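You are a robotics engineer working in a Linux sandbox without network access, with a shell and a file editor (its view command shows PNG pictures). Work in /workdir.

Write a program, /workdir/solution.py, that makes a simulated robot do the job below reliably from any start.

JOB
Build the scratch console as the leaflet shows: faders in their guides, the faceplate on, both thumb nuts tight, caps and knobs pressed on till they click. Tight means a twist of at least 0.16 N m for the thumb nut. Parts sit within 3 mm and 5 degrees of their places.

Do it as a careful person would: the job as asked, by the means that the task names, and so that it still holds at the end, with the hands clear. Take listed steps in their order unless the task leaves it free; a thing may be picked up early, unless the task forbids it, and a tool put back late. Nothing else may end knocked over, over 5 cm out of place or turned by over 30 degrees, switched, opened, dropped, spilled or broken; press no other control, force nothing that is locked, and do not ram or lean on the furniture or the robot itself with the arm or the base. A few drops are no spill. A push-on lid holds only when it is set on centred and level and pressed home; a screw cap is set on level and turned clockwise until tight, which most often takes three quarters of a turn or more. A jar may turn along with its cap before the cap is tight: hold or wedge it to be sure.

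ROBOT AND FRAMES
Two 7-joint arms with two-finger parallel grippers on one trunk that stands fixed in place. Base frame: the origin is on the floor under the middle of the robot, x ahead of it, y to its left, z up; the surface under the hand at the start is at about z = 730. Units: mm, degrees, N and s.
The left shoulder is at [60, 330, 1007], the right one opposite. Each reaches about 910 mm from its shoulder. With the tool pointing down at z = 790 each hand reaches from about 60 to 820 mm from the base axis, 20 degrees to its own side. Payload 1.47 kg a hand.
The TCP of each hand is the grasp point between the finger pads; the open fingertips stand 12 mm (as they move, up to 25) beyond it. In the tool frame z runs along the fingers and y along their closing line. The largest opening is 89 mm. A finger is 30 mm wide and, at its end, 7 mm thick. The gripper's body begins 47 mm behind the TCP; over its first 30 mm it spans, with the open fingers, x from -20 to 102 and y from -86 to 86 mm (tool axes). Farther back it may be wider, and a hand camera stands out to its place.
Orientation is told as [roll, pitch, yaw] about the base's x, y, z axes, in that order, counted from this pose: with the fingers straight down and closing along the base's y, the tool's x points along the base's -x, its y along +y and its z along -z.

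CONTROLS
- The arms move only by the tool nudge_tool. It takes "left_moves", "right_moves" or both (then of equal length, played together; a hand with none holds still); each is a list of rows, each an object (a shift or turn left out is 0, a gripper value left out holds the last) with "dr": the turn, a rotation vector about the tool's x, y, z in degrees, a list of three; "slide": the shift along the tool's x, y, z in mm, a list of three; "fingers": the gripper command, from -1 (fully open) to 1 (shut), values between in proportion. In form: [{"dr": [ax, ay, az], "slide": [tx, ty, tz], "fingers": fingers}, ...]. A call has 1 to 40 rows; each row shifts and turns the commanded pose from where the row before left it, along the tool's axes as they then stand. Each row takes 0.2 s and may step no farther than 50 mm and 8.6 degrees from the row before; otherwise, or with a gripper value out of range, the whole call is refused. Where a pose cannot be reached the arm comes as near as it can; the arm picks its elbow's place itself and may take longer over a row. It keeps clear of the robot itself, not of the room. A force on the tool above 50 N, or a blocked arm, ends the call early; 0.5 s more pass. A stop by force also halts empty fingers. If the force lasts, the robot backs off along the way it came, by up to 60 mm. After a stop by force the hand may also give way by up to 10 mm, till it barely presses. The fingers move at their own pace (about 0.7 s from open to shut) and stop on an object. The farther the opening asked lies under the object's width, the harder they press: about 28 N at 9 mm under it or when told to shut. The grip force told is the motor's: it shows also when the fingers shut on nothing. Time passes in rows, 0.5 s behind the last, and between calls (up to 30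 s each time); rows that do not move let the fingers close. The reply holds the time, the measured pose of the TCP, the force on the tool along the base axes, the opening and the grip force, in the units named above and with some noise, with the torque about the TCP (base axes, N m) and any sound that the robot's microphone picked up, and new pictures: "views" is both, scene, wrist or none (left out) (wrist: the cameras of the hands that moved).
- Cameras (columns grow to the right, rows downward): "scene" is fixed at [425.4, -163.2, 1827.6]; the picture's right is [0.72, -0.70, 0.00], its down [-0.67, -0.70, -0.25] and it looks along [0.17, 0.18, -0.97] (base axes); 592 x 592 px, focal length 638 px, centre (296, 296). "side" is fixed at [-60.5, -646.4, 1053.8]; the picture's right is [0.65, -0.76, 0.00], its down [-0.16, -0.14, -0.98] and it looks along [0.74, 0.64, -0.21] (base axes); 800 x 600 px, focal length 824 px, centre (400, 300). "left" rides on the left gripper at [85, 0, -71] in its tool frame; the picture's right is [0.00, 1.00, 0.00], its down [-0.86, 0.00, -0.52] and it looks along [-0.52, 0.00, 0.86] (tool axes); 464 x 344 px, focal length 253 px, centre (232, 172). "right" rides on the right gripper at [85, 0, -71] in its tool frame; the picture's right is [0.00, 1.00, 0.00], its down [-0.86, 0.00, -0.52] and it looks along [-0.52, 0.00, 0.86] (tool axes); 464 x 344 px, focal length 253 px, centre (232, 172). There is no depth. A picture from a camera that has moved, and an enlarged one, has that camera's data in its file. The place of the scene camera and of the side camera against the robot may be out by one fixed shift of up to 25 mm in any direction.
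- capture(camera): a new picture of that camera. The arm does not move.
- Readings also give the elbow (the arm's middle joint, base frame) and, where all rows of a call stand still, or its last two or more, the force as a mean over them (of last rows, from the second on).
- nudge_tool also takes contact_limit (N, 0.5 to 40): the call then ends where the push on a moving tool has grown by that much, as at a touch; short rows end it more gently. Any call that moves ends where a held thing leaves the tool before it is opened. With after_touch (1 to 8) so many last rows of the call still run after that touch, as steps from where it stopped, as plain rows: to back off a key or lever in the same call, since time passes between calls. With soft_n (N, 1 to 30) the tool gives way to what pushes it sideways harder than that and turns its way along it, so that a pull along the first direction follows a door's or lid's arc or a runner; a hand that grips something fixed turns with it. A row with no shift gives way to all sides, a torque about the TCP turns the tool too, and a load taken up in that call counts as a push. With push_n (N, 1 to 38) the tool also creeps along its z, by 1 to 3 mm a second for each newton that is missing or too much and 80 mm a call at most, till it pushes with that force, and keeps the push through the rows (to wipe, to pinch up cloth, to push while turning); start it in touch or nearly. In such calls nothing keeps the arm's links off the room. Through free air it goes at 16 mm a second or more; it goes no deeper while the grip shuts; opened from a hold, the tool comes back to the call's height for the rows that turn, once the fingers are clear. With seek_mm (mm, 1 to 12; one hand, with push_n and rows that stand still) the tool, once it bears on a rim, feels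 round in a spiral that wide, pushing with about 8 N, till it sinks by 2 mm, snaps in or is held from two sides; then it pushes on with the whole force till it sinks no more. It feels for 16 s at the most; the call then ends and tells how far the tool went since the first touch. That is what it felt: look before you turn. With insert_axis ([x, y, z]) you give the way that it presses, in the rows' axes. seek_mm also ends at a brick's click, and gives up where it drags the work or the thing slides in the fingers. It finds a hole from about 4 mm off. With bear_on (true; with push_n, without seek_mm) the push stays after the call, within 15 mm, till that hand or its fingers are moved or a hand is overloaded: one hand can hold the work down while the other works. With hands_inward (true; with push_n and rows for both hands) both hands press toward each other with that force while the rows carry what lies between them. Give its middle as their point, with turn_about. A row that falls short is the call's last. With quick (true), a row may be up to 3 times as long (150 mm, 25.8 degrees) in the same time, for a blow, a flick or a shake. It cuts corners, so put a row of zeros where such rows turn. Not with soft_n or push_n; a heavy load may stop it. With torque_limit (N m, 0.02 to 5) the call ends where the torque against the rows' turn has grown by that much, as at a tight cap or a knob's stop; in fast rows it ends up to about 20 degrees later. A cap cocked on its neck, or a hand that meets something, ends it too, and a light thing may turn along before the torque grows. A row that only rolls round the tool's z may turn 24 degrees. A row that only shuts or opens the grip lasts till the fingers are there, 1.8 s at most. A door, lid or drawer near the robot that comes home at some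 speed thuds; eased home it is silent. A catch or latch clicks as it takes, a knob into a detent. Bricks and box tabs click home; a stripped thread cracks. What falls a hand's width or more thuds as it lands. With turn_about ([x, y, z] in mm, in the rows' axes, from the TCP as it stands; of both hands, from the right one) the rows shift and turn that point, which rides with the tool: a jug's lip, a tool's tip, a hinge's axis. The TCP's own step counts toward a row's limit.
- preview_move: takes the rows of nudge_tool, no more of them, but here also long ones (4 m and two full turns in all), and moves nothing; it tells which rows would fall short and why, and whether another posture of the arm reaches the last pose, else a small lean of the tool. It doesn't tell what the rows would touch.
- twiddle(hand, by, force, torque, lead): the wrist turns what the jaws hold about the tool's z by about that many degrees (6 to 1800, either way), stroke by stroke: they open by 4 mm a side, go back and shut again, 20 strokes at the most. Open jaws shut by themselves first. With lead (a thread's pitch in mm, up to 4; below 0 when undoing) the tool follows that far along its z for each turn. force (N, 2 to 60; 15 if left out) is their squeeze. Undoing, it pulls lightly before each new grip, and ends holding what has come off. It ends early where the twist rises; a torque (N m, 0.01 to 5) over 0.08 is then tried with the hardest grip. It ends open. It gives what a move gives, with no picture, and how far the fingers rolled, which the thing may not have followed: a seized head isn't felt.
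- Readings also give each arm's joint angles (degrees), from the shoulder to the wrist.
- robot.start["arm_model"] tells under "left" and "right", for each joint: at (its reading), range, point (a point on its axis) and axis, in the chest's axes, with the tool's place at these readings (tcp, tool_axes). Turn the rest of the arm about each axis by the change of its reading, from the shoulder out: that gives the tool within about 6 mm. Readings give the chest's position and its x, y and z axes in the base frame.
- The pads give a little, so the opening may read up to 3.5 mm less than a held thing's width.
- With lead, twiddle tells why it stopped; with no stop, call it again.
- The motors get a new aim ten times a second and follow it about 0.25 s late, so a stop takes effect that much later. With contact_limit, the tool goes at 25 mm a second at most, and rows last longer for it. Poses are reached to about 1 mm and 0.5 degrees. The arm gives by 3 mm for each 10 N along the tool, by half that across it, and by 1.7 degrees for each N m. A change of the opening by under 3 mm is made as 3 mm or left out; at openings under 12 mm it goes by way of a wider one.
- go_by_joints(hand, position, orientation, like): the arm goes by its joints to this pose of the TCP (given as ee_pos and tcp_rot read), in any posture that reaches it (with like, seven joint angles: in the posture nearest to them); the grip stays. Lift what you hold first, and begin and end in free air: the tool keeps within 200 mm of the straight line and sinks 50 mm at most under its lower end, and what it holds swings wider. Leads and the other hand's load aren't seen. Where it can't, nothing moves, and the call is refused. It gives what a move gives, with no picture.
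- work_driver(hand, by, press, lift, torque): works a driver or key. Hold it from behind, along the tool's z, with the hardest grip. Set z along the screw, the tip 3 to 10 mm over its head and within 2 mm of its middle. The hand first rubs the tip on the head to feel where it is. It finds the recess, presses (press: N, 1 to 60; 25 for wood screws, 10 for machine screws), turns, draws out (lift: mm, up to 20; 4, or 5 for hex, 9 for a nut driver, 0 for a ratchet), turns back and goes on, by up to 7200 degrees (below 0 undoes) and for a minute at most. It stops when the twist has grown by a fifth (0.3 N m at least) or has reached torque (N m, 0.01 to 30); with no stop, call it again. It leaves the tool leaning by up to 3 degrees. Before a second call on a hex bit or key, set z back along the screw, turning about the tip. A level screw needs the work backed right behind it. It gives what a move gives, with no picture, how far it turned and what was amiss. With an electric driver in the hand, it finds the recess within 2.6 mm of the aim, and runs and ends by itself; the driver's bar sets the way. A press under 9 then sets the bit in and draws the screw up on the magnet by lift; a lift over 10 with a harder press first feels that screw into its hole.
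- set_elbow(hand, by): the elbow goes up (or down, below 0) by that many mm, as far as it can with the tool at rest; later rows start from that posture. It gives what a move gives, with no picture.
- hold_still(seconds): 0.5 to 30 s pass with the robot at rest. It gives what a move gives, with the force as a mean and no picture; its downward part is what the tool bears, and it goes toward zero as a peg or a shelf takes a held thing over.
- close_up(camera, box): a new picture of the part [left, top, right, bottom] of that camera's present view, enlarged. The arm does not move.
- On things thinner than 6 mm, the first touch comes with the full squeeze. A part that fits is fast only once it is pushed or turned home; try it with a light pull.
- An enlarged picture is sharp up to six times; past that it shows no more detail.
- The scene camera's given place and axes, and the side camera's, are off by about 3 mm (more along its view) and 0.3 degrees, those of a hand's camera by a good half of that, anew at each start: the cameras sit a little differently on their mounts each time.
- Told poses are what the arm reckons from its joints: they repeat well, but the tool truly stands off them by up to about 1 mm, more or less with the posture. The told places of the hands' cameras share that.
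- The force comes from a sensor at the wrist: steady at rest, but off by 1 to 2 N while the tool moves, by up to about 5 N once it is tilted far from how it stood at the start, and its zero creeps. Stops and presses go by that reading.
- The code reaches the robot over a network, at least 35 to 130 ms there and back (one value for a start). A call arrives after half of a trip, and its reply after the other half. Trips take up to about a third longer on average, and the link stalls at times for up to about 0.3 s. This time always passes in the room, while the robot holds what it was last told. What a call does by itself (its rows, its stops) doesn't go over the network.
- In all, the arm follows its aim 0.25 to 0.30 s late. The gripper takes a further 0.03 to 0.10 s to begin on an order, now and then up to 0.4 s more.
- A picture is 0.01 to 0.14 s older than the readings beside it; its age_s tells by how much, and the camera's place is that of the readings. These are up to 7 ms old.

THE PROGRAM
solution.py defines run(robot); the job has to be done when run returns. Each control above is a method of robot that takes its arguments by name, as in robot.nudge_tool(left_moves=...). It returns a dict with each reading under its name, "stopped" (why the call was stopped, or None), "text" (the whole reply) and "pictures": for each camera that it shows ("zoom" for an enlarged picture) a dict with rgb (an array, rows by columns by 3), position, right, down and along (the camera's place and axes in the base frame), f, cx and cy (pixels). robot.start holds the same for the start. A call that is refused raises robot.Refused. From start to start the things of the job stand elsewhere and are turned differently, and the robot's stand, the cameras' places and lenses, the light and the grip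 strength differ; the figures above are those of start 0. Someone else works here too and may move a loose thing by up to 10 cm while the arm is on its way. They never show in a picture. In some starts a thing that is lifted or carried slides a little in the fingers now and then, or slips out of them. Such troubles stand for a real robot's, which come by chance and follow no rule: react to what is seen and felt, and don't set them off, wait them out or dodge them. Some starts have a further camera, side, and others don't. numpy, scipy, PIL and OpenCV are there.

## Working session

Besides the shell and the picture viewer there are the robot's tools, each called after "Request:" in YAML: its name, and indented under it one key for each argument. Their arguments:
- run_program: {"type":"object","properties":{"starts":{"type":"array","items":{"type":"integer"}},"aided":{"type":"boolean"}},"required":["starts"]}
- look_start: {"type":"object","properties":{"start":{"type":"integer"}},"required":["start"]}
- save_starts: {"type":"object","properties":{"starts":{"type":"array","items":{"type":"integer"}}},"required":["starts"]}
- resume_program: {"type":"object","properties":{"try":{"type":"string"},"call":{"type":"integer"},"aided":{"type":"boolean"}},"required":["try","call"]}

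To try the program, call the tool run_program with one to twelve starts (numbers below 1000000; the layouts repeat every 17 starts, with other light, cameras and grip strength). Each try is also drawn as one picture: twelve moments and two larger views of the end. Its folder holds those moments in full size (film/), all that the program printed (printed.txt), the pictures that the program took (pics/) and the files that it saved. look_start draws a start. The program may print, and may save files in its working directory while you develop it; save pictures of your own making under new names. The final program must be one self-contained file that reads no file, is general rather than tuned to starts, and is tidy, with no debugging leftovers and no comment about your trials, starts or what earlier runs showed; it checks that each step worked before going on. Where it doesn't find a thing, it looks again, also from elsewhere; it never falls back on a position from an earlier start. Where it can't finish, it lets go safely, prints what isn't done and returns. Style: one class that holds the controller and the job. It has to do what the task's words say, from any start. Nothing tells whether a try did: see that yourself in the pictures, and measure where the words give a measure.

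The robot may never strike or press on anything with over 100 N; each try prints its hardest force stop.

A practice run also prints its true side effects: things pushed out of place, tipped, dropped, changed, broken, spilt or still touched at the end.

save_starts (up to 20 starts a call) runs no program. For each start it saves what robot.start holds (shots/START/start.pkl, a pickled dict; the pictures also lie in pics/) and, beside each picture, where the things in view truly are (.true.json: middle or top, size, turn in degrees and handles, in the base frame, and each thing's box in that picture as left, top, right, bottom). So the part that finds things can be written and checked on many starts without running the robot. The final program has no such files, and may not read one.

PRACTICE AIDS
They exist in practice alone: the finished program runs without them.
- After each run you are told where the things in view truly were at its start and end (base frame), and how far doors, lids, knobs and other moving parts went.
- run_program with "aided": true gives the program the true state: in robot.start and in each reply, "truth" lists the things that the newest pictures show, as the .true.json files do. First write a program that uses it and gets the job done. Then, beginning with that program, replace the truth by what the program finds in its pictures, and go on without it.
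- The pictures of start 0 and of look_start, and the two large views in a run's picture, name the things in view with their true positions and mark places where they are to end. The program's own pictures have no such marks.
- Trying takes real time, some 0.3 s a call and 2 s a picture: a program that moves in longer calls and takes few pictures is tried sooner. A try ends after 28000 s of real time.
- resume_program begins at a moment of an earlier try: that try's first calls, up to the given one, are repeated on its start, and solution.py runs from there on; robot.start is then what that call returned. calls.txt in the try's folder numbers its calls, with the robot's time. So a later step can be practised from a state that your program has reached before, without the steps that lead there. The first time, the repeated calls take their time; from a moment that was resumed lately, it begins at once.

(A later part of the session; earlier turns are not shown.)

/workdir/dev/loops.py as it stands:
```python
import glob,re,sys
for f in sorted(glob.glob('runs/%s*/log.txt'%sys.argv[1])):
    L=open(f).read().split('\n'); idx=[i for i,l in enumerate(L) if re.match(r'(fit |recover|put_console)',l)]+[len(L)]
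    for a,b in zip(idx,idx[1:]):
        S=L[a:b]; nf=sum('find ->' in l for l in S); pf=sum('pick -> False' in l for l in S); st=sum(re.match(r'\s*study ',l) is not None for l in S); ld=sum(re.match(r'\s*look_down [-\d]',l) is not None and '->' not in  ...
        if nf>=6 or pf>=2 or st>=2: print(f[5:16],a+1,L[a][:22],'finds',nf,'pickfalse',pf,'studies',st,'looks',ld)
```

```bash
cd /workdir && ls && ls runs | tail -5 && wc -l src/*.py solution.py && python3 dev/loops.py 029 | head -40
```

```text
dev
log.txt
pics
runs
shots
solution.py
src
start0
tmp
029_start77
029_start78
029_start79
029_start80
029_start81
   319 src/a_model.py
   407 src/b_vision.py
  1171 src/c_console.py
  2043 solution.py
  3940 total
029_start74 978 fit channel cap  finds 6 pickfalse 0 studies 0 looks 0
029_start75 390 fit channel cap  finds 6 pickfalse 0 studies 0 looks 0
```

```bash
cd /workdir && ls runs/029_start74 && wc -l runs/029_start74/log.txt && grep -n "fit channel cap" runs/029_start74/log.txt | head; sed -n '/fit channel cap/,$p' runs/029_start74/log.txt | cut -c1-220 | head -150
```

```text
calls.txt
film
film.png
log.txt
pics
printed.txt
solution.py
views.pkl
1465 runs/029_start74/log.txt
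978:fit channel cap 
1112:fit channel cap 
fit channel cap 
  fetch channel cap 
    find -> channel cap<393.4 -309.8 736.1 x97 t90> 1.00/72 
    fitting_grasp -> None 
    travel <396.0 -309.6 811.0 x-85> @<394.7 -309.8 810.7 x-85> F[0.  1.3 1. ] o32.8 t1055 [ 24  -9 -21 156  -6  33  93]
    inspect channel cap<393.4 -309.8 736.1 x97 t90> 1.00/72 
      recognise view109 [ 392.3 -300.4  730. ] 15 -> channel cap<392.0 -309.4 736.1 x97 t90> 0.99/60
      support (view109) <392.0 -309.4 736.1 x97 t90> 0.99 122
      support (view109) <392.0 -309.4 736.1 x97 t90> 0.99 122
    inspect -> True 
    find -> channel cap<392.0 -309.4 736.1 x97 t90> 1.00/72 
    fitting_grasp -> None 
    move_aside channel cap<392.0 -309.4 736.1 x97 t90> 1.00/72 
      moving_plan -> (grasp(<390.8 -299.9 757.1 x7> w19 o33),<605.0 -400.0 757.1 x-7>) 
      pick channel cap<392.0 -309.4 736.1 x97 t90> 1.00/72 grasp(<390.8 -299.9 757.1 x7> w19 o33) 
        grip 33.00 -> None @<394.9 -309.8 810.9 x-85> F[0.  1.2 1. ] o32.8 t1057
        travel <390.8 -299.9 807.1 x7> @<391.2 -299.6 807.6 x7> F[0.2 1.3 1. ] o32.8 t1061 [ 36 -10 -33 156 -10  32   6]
        inspect channel cap<392.0 -309.4 736.1 x97 t90> 1.00/72 
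          recognise view111 [ 390.8 -299.9  730. ] 15 -> channel cap<392.1 -309.2 736.3 x97 t90> 0.99/48
          support (view111) <392.1 -309.2 736.3 x97 t90> 0.99 98
          support (view111) <392.1 -309.2 736.3 x97 t90> 0.99 98
        inspect -> True 
        feel <390.9 -299.8 765.3 x7> 5.00 -> False @<391.1 -299.8 765.5 x7> F[-0.3  0.9  0.6] o32.8 t1064
        feel <390.9 -299.8 757.3 x7> 3 -> False @<390.6 -299.4 756.6 x7> F[0.2 1.  1.4] o32.8 t1066
        grip 0 -> None @<390.7 -299.3 756.8 x8> F[0.3 1.  1.3] o19.2 t1068
      pick -> True 
      feel <390.7 -299.3 771.8 x8> 5 11 -> False @<390.7 -299.8 772.2 x8> F[0.1 1.3 0.8] o19.2 t1069
      put_down <604.8 -400.0 756.6 x-7> 
        travel <604.8 -400.0 786.6 x-7> @<604.2 -400.9 786.4 x-7> F[0.  1.2 0.8] o19.2 t1072 [ 21  33 -32 109  25  45 -16]
        check_hold -> True 
        support (view112) <602.3 -410.2 765.4 x83 t90> 1.00 31
        feel <604.8 -400.0 762.1 x-7> 5 -> False @<605.5 -399.7 761.6 x-7> F[0.  1.2 1. ] o19.2 t1075
        feel <604.8 -400.0 756.6 x-7> 2 3 -> False @<604.4 -399.3 756.8 x-7> F[0.1 1.1 1.4] o19.2 t1076
        grip 33.00 -> None @<604.3 -399.4 756.8 x-7> F[0.1 0.9 0.7] o33.2 t1078
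    find -> channel cap<547.6 -214.5 736.1 x26 t90> 0.89/38 
    fitting_grasp -> None 
    travel <580.2 -228.3 811.0 x44> @<580.3 -227.9 811.5 x44> F[0.3 1.2 0.5] o33.2 t1082 [ 31  25 -21 114  12  44 -41]
    inspect channel cap<547.6 -214.5 736.1 x26 t90> 0.89/38 
      recognise view114 [ 556.2 -210.4  730. ] 15 -> channel cap<565.7 -210.4 736.2 x-155 t90> 0.92/47
      support (view114) <548.5 -218.6 736.2 x26 t90> 0.66 133
      support (view114) <548.5 -218.6 736.2 x26 t90> 0.66 133
    inspect -> False 
    find -> channel cap<565.7 -210.4 736.2 x-155 t90> 0.89/38 
    fitting_grasp -> None 
    move_aside channel cap<565.7 -210.4 736.2 x-155 t90> 0.89/38 
      moving_plan -> (grasp(<557.1 -214.5 757.2 x-65> w19 o33),<655.0 -300.0 757.1 x-27>) 
      pick channel cap<565.7 -210.4 736.2 x-155 t90> 0.89/38 grasp(<557.1 -214.5 757.2 x-65> w19 o33) 
        grip 33.00 -> None @<580.3 -228.0 811.4 x44> F[0.4 1.2 0.5] o33.2 t1084
        travel <557.1 -214.5 807.2 x-65> @<556.9 -214.5 806.7 x-65> F[0.2 1.1 0.3] o33.2 t1088 [ 52  27 -42 118  26  44  59]
        inspect channel cap<565.7 -210.4 736.2 x-155 t90> 0.89/38 
          recognise view116 [ 557.1 -214.5  730.1] 15 -> channel cap<548.8 -218.5 736.2 x25 t90> 0.99/48
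          support (view116) <566.0 -210.4 736.2 x-155 t90> 0.99 98
          support (view116) <566.0 -210.4 736.2 x-155 t90> 0.99 98
        inspect -> True 
        feel <557.4 -214.5 765.2 x-65> 5.00 -> False @<556.5 -214.6 765.0 x-65> F[0.3 0.7 0.9] o33.2 t1092
        feel <557.4 -214.5 757.2 x-65> 3 -> False @<557.9 -214.7 757.4 x-65> F[0.4 1.1 0.9] o33.2 t1094
        grip 0 -> None @<557.8 -214.6 757.5 x-65> F[0.2 0.8 0.8] o19.2 t1095
      pick -> True 
      feel <557.8 -214.6 772.5 x-65> 5 11 -> False @<557.6 -214.2 772.2 x-65> F[0.4 1.1 0.8] o19.2 t1097
      put_down <655.4 -300.2 757.4 x-27> 
        travel <655.4 -300.2 787.4 x-27> @<655.5 -300.6 786.7 x-27> F[0.3 1.4 0.9] o19.2 t1100 [ 28  42 -31  95  26  51  14]
        check_hold -> True 
        support (view117) <659.4 -292.0 765.7 x-117 t90> 0.99 31
        feel <655.4 -300.2 762.4 x-27> 5 -> False @<656.3 -299.6 762.7 x-27> F[0.1 1.  0.8] o19.2 t1102
        feel <655.4 -300.2 757.4 x-27> 2 3 -> False @<655.3 -300.1 757.3 x-27> F[0.8 0.8 2.5] o19.2 t1104
        grip 33.00 -> None @<654.9 -299.9 756.9 x-27> F[0.4 1.  1.1] o33.2 t1106
    find -> channel cap<602.2 -408.8 736.1 x83 t90> 1.00/72 
    fitting_grasp -> None 
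    move_aside channel cap<602.2 -408.8 736.1 x83 t90> 1.00/72 
      moving_plan -> (grasp(<606.3 -377.8 757.0 x-97 t60> w22 o36),<602.3 -420.8 761.2 x-97 t30>) 
      pick channel cap<602.2 -408.8 736.1 x83 t90> 1.00/72 grasp(<606.3 -377.8 757.0 x-97 t60> w22 o36) 
        grip 36.00 -> None @<654.8 -300.8 806.9 x-27> F[0.1 1.2 1. ] o36.0 t1108
        travel <606.3 -377.8 807.0 x-97 t60> @<606.2 -377.5 806.9 x-98 t60> F[0.  1.4 1.1] o36.0 t1112 [ 64  78 -69  94  13  64 101]
        inspect channel cap<602.2 -408.8 736.1 x83 t90> 1.00/72 
          recognise view119 [ 603.5 -399.3  730. ] 15 -> channel cap<602.9 -408.9 736.1 x83 t90> 0.91/49
          support (view119) <602.9 -408.9 736.1 x83 t90> 0.91 119
          support (view119) <602.9 -408.9 736.1 x83 t90> 0.91 119
        inspect -> True 
        feel <606.6 -378.0 765.0 x-97 t60> 5.00 -> False @<606.3 -378.2 764.9 x-97 t60> F[-0.4  1.   1.6] o36.0 t1116
        feel <606.6 -378.0 757.0 x-97 t60> 3 -> False @<606.8 -377.7 757.1 x-97 t60> F[-0.6  1.   1.6] o36.0 t1118
        grip 0 -> None @<606.8 -377.7 757.2 x-97 t60> F[-0.6  0.9  1.8] o22.0 t1119
      pick -> True 
      feel <606.8 -377.7 772.2 x-97 t60> 5 11 -> False @<606.9 -377.5 772.4 x-97 t60> F[-0.3  1.1  1.3] o22.0 t1121
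      put_down <602.3 -420.9 761.5 x-97 t30> 
        travel <602.3 -420.9 791.5 x-97 t30> @<601.9 -420.7 792.3 x-97 t30> F[0.2 0.9 1.1] o22.0 t1125 [ 11  40 -38 100  58  70  43]
        check_hold -> True 
        support (view120) <604.6 -400.1 761.1 x83> 0.99 89
        feel <602.3 -420.9 766.5 x-97 t30> 5 -> False @<602.4 -421.3 766.1 x-97 t30> F[0.2 1.2 1. ] o22.0 t1127
        feel <602.3 -420.9 761.5 x-97 t30> 2 3 -> False @<602.3 -420.8 761.8 x-97 t30> F[0.4 1.4 1.1] o22.0 t1129
        grip 36.00 -> None @<602.3 -420.8 761.8 x-97 t30> F[0.6 1.3 1.2] o36.5 t1130
    find -> channel cap<605.0 -400.2 730.0 x83> 1.00/72 
    fitting_grasp -> grasp(<605.0 -400.2 760.6 x83> w22 o36) 
    pick channel cap<605.0 -400.2 730.0 x83> 1.00/72 grasp(<605.0 -400.2 760.6 x83> w22 o36) 
      grip 36.00 -> None @<602.5 -421.1 811.4 x-97 t30> F[0.7 1.3 1.3] o36.5 t1133
      travel <605.0 -400.2 810.6 x83> @<605.0 -400.4 810.5 x83> F[0.  1.1 0.7] o36.5 t1139 [  8  28 -16 109  11  45 -98]
      inspect channel cap<605.0 -400.2 730.0 x83> 1.00/72 
        recognise view122 [ 605.  -400.2  730. ] 15 -> channel cap<604.9 -400.2 730.1 x83> 0.98/69
        support (view122) <604.9 -400.2 730.1 x83> 0.98 142
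        support (view122) <604.9 -400.2 730.1 x83> 0.98 142
      inspect -> True 
      feel <604.9 -400.2 768.7 x83> 5.00 -> False @<605.1 -400.3 769.4 x83> F[0.1 1.  1.2] o36.5 t1143
      feel <604.9 -400.2 760.7 x83> 3 -> False @<605.1 -400.2 760.4 x83> F[0.2 1.4 1.1] o36.5 t1145
      grip 0 -> None @<605.0 -400.4 760.6 x83> F[0.2 1.3 1.2] o22.0 t1146
    pick -> True 
    feel <605.0 -400.4 775.6 x83> 5 11 -> False @<604.8 -400.3 774.8 x83> F[0.2 1.1 0.9] o22.0 t1148
  present channel cap 
    placing -> <-8.0 55.0 72.0 x0> 
    travel <574.5 4.2 874.5 x-0> @<574.8 3.7 876.7 x-0> F[-0.3  1.7  0.8] o22.0 t1153 [ 50  34 -22  87  14  61  25]
      support (view123) <582.5 -51.3 730.3 x-0> 0.89 857
    fit_console -> True 
    check_hold -> True 
    support (view124) <574.8 4.0 846.7 x-0> 1.00 88
    feel <575.1 3.7 856.4 x-0> 5.00 -> False @<574.9 3.7 856.1 x-0> F[0.  1.2 0.8] o22.0 t1155
    feel <575.1 3.7 849.4 x-0> 3 -> False @<575.0 3.6 850.2 x-1> F[0.3 1.4 1.2] o22.0 t1157
    feel <575.1 3.7 831.4 x-0> 1.50 3 -> True @<575.3 4.3 834.2 x-0> F[0.1 1.1 1.8] o22.0 t1161
  enter_place channel cap 
    height -> 1.85 
    height -> 1.85 
    height -> 1.85 
    height -> 1.85 
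    give_way @<575.3 4.3 834.2 x-0> F[0.1 1.1 1.8] o22.0 t1161
    gave @<575.3 4.3 834.2 x-0> F[0.1 1.1 1.8] o22.0 t1161
  >> call 371 [] @<575.4 4.4 834.1 x-0> F[-0.8  0.7  4.3] o22.0 t1162
  >> call 372 [] @<575.4 4.6 834.0 x-0> F[-2.7 -0.4  7.7] o22.0 t1163
  >> call 373 [] @<575.3 4.5 834.0 x-0> F[-0.7  0.7  9.3] o22.0 t1164
  >> call 374 [] @<575.3 4.5 833.9 x-0> F[-1.9  0.2 12.1] o22.0 t1166
  >> call 375 [] @<575.2 4.5 833.8 x-0> F[-1.8  0.2 14.3] o22.0 t1167
  >> call 376 [] @<575.2 4.5 833.7 x-0> F[-3.3 -0.7 17.5] o22.0 t1168
  >> call 377 ['heard: snap'] @<574.8 4.2 832.5 x-0> F[-1.3 -0.6 17.7] o22.0 t1170
  >> call 378 [] @<574.9 4.1 832.6 x-0> F[-0.3  0.9  3.2] o22.0 t1171
  grip 30.00 -> None @<574.6 4.3 832.2 x-0> F[0.1 1.5 0.9] o30.0 t1172
  sitting channel cap (0) 
    support (view125) <574.8 4.3 801.8 x0> 0.95 143
  sitting -> channel cap<574.8 4.3 801.8 x0> 
fit channel cap 
  fetch channel cap 
    find -> channel cap<658.9 -291.4 736.1 x-117 t90> 0.89/38 
    fitting_grasp -> None 
    move_aside channel cap<658.9 -291.4 736.1 x-117 t90> 0.89/38 
      moving_plan -> (grasp(<644.9 -319.3 757.0 x63 t60> w22 o36),<616.9 -357.8 761.2 x55 t30>) 
      pick channel cap<658.9 -291.4 736.1 x-117 t90> 0.89/38 grasp(<644.9 -319.3 757.0 x63 t60> w22 o36) 
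        grip 36.00 -> None @<574.9 3.9 876.7 x-0> F[0.4 2.  0.7] o36.0 t1175
        travel <644.9 -319.3 807.0 x63 t60> @<643.6 -319.1 807.1 x63 t60> F[1.5 1.7 1.3] o36.0 t1181 [ -37   38   25  110   68   49 -136]
        inspect channel cap<658.9 -291.4 736.1 x-117 t90> 0.89/38 
          recognise view127 [ 654.6 -299.9  730. ] 15 -> channel cap<659.3 -291.6 736.1 x-116 t90> 0.98/57
          support (view127) <659.3 -291.6 736.1 x-116 t90> 0.98 119
          support (view127) <659.3 -291.7 736.1 x-116 t90> 0.98 119
        inspect -> True 
        feel <645.7 -319.8 765.0 x64 t60> 5.00 -> False @<646.1 -319.7 765.1 x64 t60> F[1.1 1.6 1.2] o36.0 t1185
        feel <645.7 -319.8 757.0 x64 t60> 3 -> False @<645.9 -319.4 757.3 x64 t60> F[1.  1.3 1.2] o36.0 t1187
```

```bash
cd /workdir && cat src/c_console.py | sed -n 1,420p
```

```text
# ------------------------------------------------------------------------------------ the robot

def camera_pose(picture):
    T = np.eye(4)
    T[:3] = np.transpose([picture[key] for key in ('right', 'down', 'along', 'position')])
    return T


def middle(part):
    return apply(part.T, SHAPES[part.kind][0].centre)


def underside(part):
    return apply(part.T, SKINS[part.kind])[:, 2].min()


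def gap_between(part, other):
    return clearance(apply(part.T, SKINS[part.kind]), [(other.T, SHAPES[other.kind])], 100.0)


def fits_between_fingers(part, grasp):
    opening = round(grasp.width + 2)
    own = [p for p in SHAPES[part.kind] if p.half[2] > 0.5]
    return 0.4 < min(
        clearance(apply(grasp.tool, gripper_skin(opening)), [(part.T, own)]),
        clearance(apply(part.T, SKINS[part.kind]), [(grasp.tool, gripper_shape(opening))]))


def hands_for(kind):
    """The hand that fits a kind of part, and the other one."""
    return ('left', 'right') if kind == 'faceplate' else ('right', 'left')


def upright(part):
    return part.T[2, 2] > 0.8


def lying(part):
    return abs(part.T[2, 2]) < 0.7


class Console:
    """Moves the arms, keeps a map of the table, and builds the console step by step.

    A step that goes wrong raises RuntimeError; the hand is then freed and the step begun anew.
    """

    def __init__(self, robot):
        self.robot, self.now, self.heard = robot, dict(robot.start), ''
        self.hand, self.mount, self.wood, self.calibrated = 'right', {}, {}, set()
        for hand in ('left', 'right'):
            self.mount[hand] = inv(self.tool(hand)) @ camera_pose(robot.start['pictures'][hand])
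        self.chest = pose(*robot.start['chest position'])
        self.chest[:3, :3] = np.transpose(robot.start['chest axes'])
        self.table, self.room = None, []        # the table's outline, and what stands fixed
        self.console = self.home = None         # where the chassis is, and where it was found
        self.pieces = list(SHAPES['chassis'])   # the console as far as it is built
        self.parts, self.puzzles = [], []       # loose parts, and spots where something else lies
        self.bumps = []                         # poses that the hand has tried in vain
        self.unloaded = np.zeros(3)             # what the force sensor last read in free air
        self.held, self.begun, self.done = None, False, []

    # ---- readings and plain moves

    def command(self, control, **arguments):
        reply = getattr(self.robot, control)(**arguments)
        self.now.update(reply)
        self.heard += ' '.join(line for line in reply['text'].splitlines() if 'heard:' in line)
        return reply

    def read(self, name):
        return self.now[f'{self.hand}_{name}']

    def tool(self, hand=None):
        roll, pitch, yaw = self.now[f'{hand or self.hand}_tcp_rot']
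        return (pose(*self.now[f'{hand or self.hand}_ee_pos'], yaw) @ turn(y=pitch) @ turn(x=roll)
                @ turn(y=180))

    def nudge(self, rows, **options):
        """Plays the rows; tells whether they ended early at a touch that was asked for."""
        for first in range(0, len(rows), 40):
            moves = {f'{self.hand}_moves': rows[first:first + 40]}
            stopped = self.command('nudge_tool', **moves, **options)['stopped']
            if stopped and ('as was asked' in stopped or 'seek_mm' in options
                            and 'left the tool' not in stopped and 'limit' not in stopped):
                return True
            if stopped:
                raise RuntimeError(stopped)
        return False

    def follow(self, poses, aim=None, **options):
        """Moves through poses; `aim` is the commanded pose, where a load holds the tool off it."""
        steps = [inv(a) @ b for a, b in zip([self.tool() if aim is None else aim] + poses, poses)]
        rows = [{'slide': T[:3, 3].tolist(), 'dr': turn_vector(T).tolist()} for T in steps]
        return self.nudge(rows + [{}, {}], **options)

    def line(self, goal, step=40.0):
        """Poses on the straight way from the tool to a goal."""
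        start = self.tool()
        count = int(max(distance(start, goal) / step, angle_between(start, goal) / 8)) + 1
        shift, twist = goal[:3, 3] - start[:3, 3], turn_vector(inv(start) @ goal)
        return [pose(*shift * t) @ start @ turn(*twist * t)
                for t in np.arange(1, count + 1) / count]

    def feel(self, goal, step=5.0, force=4.0):
        """Goes straight to a goal; tells whether something was touched on the way."""
        return self.follow(self.line(goal, step), contact_limit=force)

    def rise(self, by):
        self.follow(self.line(raised(self.tool(), by), 20))

    def lower(self, goal, step=5.0, slack=0.0):
        """Goes to a goal on a way that should be free, but for its last `slack` mm."""
        if self.feel(goal, step) and distance(self.tool(), goal) > slack:
            self.bumps.append(goal)
            raise RuntimeError('the hand met something on its way')

    def give_way(self):
        """Yields until the hand no longer pushes on anything."""
        for _ in range(6):
            push, aim = self.read('ft_force') - self.unloaded, self.tool()
            if np.linalg.norm(push) < 2.5:
                return
            self.follow([pose(*push * (0.15, 0.15, 0.25)) @ aim], aim)

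    def grip(self, opening):
        self.nudge([{'fingers': float(np.clip(1 - 2 * opening / FULL_OPENING, -1, 1))}, {}])

    # ---- reach and room

    def shoulder(self, hand=None):
        return apply(self.chest, self.robot.start['arm_model'][hand or self.hand]['point'][0])

    def polar(self, point, hand=None):
        """The level distance and the bearing of a point from the shoulder."""
        offset = point - self.shoulder(hand)
        return np.hypot(*offset[:2]), bearing(offset)

    def twist(self, tool, hand=None):
        """How far the camera is turned from pointing away from the shoulder."""
        return wrap(heading_of(tool) - self.polar(apply(tool, (0, 0, -WRIST)), hand)[1])

    def posture(self, tool, hand=None):
        """Joint angles for a pose, well clear of the arm's limits, or None."""
        model = self.robot.start['arm_model'][hand or self.hand]
        wrist = apply(tool, (0, 0, -WRIST))
        radius, azimuth = self.polar(wrist, hand)
        cramped = (wrist[0] < 190 and abs(wrist[1]) < 330
                   or min(self.polar(wrist, side)[0] for side in ('left', 'right')) < 260)
        if cramped or radius > REACH + 20:
            return None
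        side = np.sign(model['axis'][0][2])
        joints = solve_arm(model, inv(self.chest) @ tool,
                           [side * azimuth, 30, 0, 90, 0, 60, -side * self.twist(tool, hand)])
        if joints is None or not (40 < joints[3] < 160 and abs(joints[4]) < 125
                                  and joints[5] > 15 and abs(joints[6]) < 158):
            return None
        return joints

    def reaches(self, tool, hand=None):
        return self.posture(tool, hand) is not None

    def bumped(self, tool):
        """How often the hand has tried about this pose in vain."""
        return sum(distance(tool, bump) < 60 and angle_between(tool, bump) < 35
                   for bump in self.bumps)

    def obstacles(self, without=None):
        things = self.room + [(p.T, SHAPES[p.kind]) for p in self.parts if p is not without]
        return things + ([] if self.console is None else [(self.console, self.pieces)])

    def room_for(self, tool, opening, without=None):
        return clearance(apply(tool, gripper_skin(round(opening))), self.obstacles(without))

    def room_with_load(self, tool):
        room = self.room_for(tool, self.read('opening'))
        if self.held:
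            load = apply(tool @ self.held.hold, SKINS[self.held.kind])
            room = clearance(load, self.obstacles(), room)
        return room

    def on_table(self, point, margin=0.0):
        return cv2.pointPolygonTest(self.table, (float(point[0]), float(point[1])), True) > margin

    # ---- long moves

    def arc(self, start, goal, tuck):
        """Poses that swing the wrist round the shoulder, drawn in by `tuck` half way."""
        ends = [np.r_[self.polar(apply(T, (0, 0, -WRIST))), T[2, 3], self.twist(T),
                      turn_vector(inv(tool_pose((0, 0, 0), heading_of(T))) @ T)]
                for T in (start, goal)]
        roll = self.read('joint angles')[6] * np.sign(self.shoulder()[1])
        ends[0][3] = roll + wrap(ends[0][3] - roll)

        def at(t):
            radius, azimuth, z, twist, *tilt = ends[0] + t * (ends[1] - ends[0])
            T = tool_pose((0, 0, z), azimuth + twist) @ turn(*tilt)
            wrist = self.shoulder() + (radius - tuck * np.sin(np.pi * t)) * unit(azimuth)
            T[:2, 3] = wrist[:2] + WRIST * T[:2, 2]
            return T

        fine = [at(t) for t in np.linspace(0, 1, 13)]
        pace = max(max(distance(a, b) / 36, angle_between(a, b) / 7.5)
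                   for a, b in zip(fine, fine[1:]))
        return [at(t) for t in np.linspace(0, 1, int(12 * pace) + 2)]

    def route(self, goal):
        """The lowest way across to above a goal that keeps well clear of everything."""
        start, best, best_room = self.tool(), None, 8.0
        lowest = min(start[2, 3], goal[2, 3])
        for tuck, level in itertools.product((0, 90), np.arange(lowest, TABLE + 380, 20)):
            ends = [raised(T, max(level - T[2, 3], 0)) for T in (start, goal)]
            poses, room = self.arc(*ends, tuck), 22.0
            for T in poses[::-1]:
                room = min(room, self.room_with_load(T)) if room > best_room else room
            if room > best_room and not self.reaches(poses[-1]):
                room -= 13
            if room > best_room:
                best, best_room = poses, room
            if best_room >= 22:
                break
        if best is None:
            self.bumps.append(goal)
            raise RuntimeError('no clear way for the hand')
        return best

    def go_by_joints(self, goal, joints):
        """Goes to a pose in the posture nearest to these joint angles; tells whether it could."""
        angles = Rotation.from_matrix((goal @ turn(y=180))[:3, :3]).as_euler('xyz', degrees=True)
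        try:
            self.command('go_by_joints', hand=self.hand, position=goal[:3, 3].tolist(),
                         orientation=angles.tolist(), like=joints.tolist())
        except self.robot.Refused:
            return False
        return True

    def swing(self, goal):
        """Goes through free air into the usual posture at a pose, in stages if need be."""
        model, usual = self.robot.start['arm_model'][self.hand], self.posture(goal)
        if usual is None:
            raise RuntimeError('a pose is out of reach')
        for joints in np.linspace(self.read('joint angles'), usual, 13)[1:]:
            if self.go_by_joints(goal, usual):
                return
            stage = self.chest @ arm_chain(model, joints)[0]
            if not any(self.room_with_load(T) > 25 and self.go_by_joints(T, joints)
                       for T in (stage, raised(stage, 40), raised(stage, 80))):
                break
        raise RuntimeError('the arm did not get into its usual posture')

    def contorted(self):
        """Whether the wrist has flipped over, or the elbow of an empty hand has swung far out."""
        joints = self.read('joint angles')
        return joints[5] < 0 and abs(joints[4]) > 110 or abs(joints[2]) > 55 and not self.held

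    def reset_posture(self):
        tool = self.tool()
        self.rise(max(TABLE + 220 - tool[2, 3], 0))
        azimuth = self.polar(tool[:3, 3])[1]
        point = self.shoulder() + 480 * unit(azimuth)
        self.swing(tool_pose(np.r_[point[:2], TABLE + 260], azimuth))

    def travel(self, goal):
        for attempt in range(2):
            if attempt or self.contorted():
                self.reset_posture()
            poses = self.route(goal)
            poses = self.line(poses[0], 25) + poses[1:]
            drop = poses[-1][2, 3] - goal[2, 3]
            self.follow(poses + [raised(goal, z) for z in np.arange(0, drop - 1, 25)[::-1]])
            if distance(self.tool(), goal) < 5 and angle_between(self.tool(), goal) < 2.5:
                self.unloaded = np.array(self.read('ft_force'))
                return
        self.bumps.append(goal)
        raise RuntimeError('the hand did not get to its goal')

    def parking(self):
        shoulder = self.shoulder()
        point = shoulder + 400 * unit(20 * np.sign(shoulder[1]))
        return tool_pose(np.r_[point[:2], TABLE + 270], bearing(point - shoulder))

    def use(self, hand):
        if hand != self.hand:
            self.travel(self.parking())
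            self.hand = hand

    # ---- looking

    def view(self, point=None, size=0.0):
        """A picture from the hand's camera; with a point, of `size` mm round it."""
        tool, wide = self.tool(), self.robot.start['pictures'][self.hand]
        camera = tool @ self.mount[self.hand]
        if point is None:
            picture = self.command('capture', camera=self.hand)['pictures'][self.hand]
        else:
            local = apply(inv(camera), point)
            frame = np.array(wide['rgb'].shape[1::-1])
            half = frame / 2 * np.clip(size * wide['f'] / max(local[2], 1) / frame[1], 1 / 6, 1)
            centre = np.clip((wide['cx'], wide['cy']) + wide['f'] * local[:2] / max(local[2], 1),
                             half, frame - half)
            box = np.r_[centre - half, centre + half].round().astype(int).tolist()
            picture = self.command('close_up', camera=self.hand, box=box)['pictures']['zoom']
        screens = [(tool, gripper_shape(self.read('opening')))]
        if self.held:
            screens.append((tool @ self.held.hold, SHAPES[self.held.kind]))
        return make_view(picture['rgb'], camera, picture['f'], picture['cx'], picture['cy'],
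                         screens)

    def view_of(self, kind, T):
        """A close view of a part, of which the console may hide some."""
        main = SHAPES[kind][0]
        return self.screen(self.view(apply(T, main.centre), 2 * np.linalg.norm(main.half) + 35))

    def screen(self, view):
        """Notes in a view that the console, and the fitted parts in sight, may hide things."""
        in_sight = itertools.takewhile(lambda step: step.kind != 'faceplate', self.done[::-1])
        view.screens.append((self.console, self.pieces))
        view.screened |= silhouette(view, [(self.console, step.pieces) for step in in_sight], 1.0)
        return view

    def aim(self, point, offsets):
        """Brings the camera to one of the offsets from a point, facing it; tells if it could."""
        options, twists, leans = [], range(-120, 121, 30), (0, 15, 30, 45)
        for offset, twist, lean in itertools.product(offsets, twists, leans):
            tool = tool_pose((0, 0, 0), self.polar(point)[1] + twist, lean)
            camera = tool @ self.mount[self.hand]
            tool[:3, 3] = point + offset - camera[:3, 3]
            across, down, depth = -np.asarray(offset) @ camera[:3, :3]
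            if abs(across) < 0.55 * depth and -0.45 * depth < down < 0.1 * depth:
                options.append((np.hypot(across, down) / depth + abs(twist) / 300, tool))
        for _, tool in sorted(options, key=lambda option: option[0]):
            if not self.bumped(tool) and self.reaches(tool) and self.room_with_load(tool) > 20:
                self.travel(tool)
                return True
        return False

    def look_down(self, x, y, height=400):
        """A wide view from above a spot on the table, or None where the arm can't get there."""
        if self.read('opening') > 30 and not self.held:
            self.grip(20)
        spot = np.array([x, y, TABLE])
        outward = unit(self.polar(spot)[1])
        if not any(self.aim(spot, [height * (outward * slope + (0, 0, 1))])
                   for slope in (0, 0.25, -0.25, 0.55)):
            return None
        view = self.view()
        self.wood.setdefault(self.hand, wood_tone(view))
        return view

    def views_round(self, point, size=1000.0):
        """Views of `size` mm round a point, from above and from three sides."""
        radius, azimuth = self.polar(point)
        nearer = point - max(radius - 580, 0) * unit(azimuth)
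        self.grip(20)
        return [self.view(point, size)
                for side, slope in ((100, 130), (0, 0), (0, 130), (-100, 130))
                if self.aim(nearer, [slope * unit(azimuth + side) + (0, 0, 220)])]

    def notice(self, view):
        """Brings the map of loose parts up to date with a wide view."""
        view.wood = bare_table(view, self.wood[self.hand])
        fixed = view.screened | silhouette(view, self.room[1:] + [(self.console, self.pieces)], 5.0)
        for part in self.parts:
            shape = silhouette(view, [(part.T, SHAPES[part.kind])])
            if (in_picture(view, project(view, middle(part)), 20)
                    and (shape & ~fixed & view.wood).sum() > max(0.75 * shape.sum(), 40)):
                self.forget(part)
        tried = []
        while True:
            known = fixed | silhouette(view, [(p.T, SHAPES[p.kind]) for p in self.parts], 5.0)
            fresh = [patch for patch in patches(view, ~view.wood & ~known)
                     if self.worth_a_look(view, patch)
                     and all(np.linalg.norm(patch.centre - spot) > 6 for spot in tried)]
            if not fresh:
                return
            patch = max(fresh, key=lambda patch: patch.area)
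            tried.append(patch.centre)
            part = self.identify(view, patch)
            if part:
                self.enter(part)
            elif all(np.linalg.norm(patch.centre - spot) > 40 for spot in self.puzzles):
                self.puzzles.append(patch.centre)

    def worth_a_look(self, view, patch):
        slant = np.linalg.norm(patch.centre[:2] - view.T[:2, 3]) / (view.T[2, 3] - TABLE)
        mapped = self.table is not None
        if mapped and not self.on_table(patch.centre):
            return False
        if patch.area > 20000:
            return (self.missing('faceplate') and patch.area < 90000 and slant < 1
                    and (self.hand == 'left' or mapped))
        return ((patch.whole or mapped and self.on_table(patch.centre, 45))
                and 150 < patch.area < 7000 and patch.radius < 90 and slant < 0.9)

    def identify(self, view, patch):
        """The part that makes a patch in a wide view, or None."""
        if patch.area > 20000:
            kinds, radius = ['faceplate'], 70
        elif patch.whole:
            kinds = [k for k in SMALL_KINDS if patch.area > 700 or not k.endswith('fader')]
            radius = max(14, patch.radius - 10)
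            view = self.screen(self.view(patch.centre + (0, 0, 10), 2 * patch.radius + 50))
        else:
            return None
        part = recognise(view, self.wood[self.hand], kinds, patch.centre, radius,
                         list(filter(self.missing, kinds)))
        return part if part and self.outside_console(middle(part)) else None

    def outside_console(self, point):
        return clearance(point[None], [(self.console, self.pieces)]) > 3

    def enter(self, part):
        """Puts a part on the map in place of any that would overlap it."""
        part.sure = False
        self.parts = [p for p in self.parts if gap_between(part, p) > -2
                      and np.linalg.norm(middle(p) - middle(part)) > 10] + [part]
        self.puzzles = [spot for spot in self.puzzles
                        if clearance(spot[None], [(part.T, SHAPES[part.kind])]) > 8]
```

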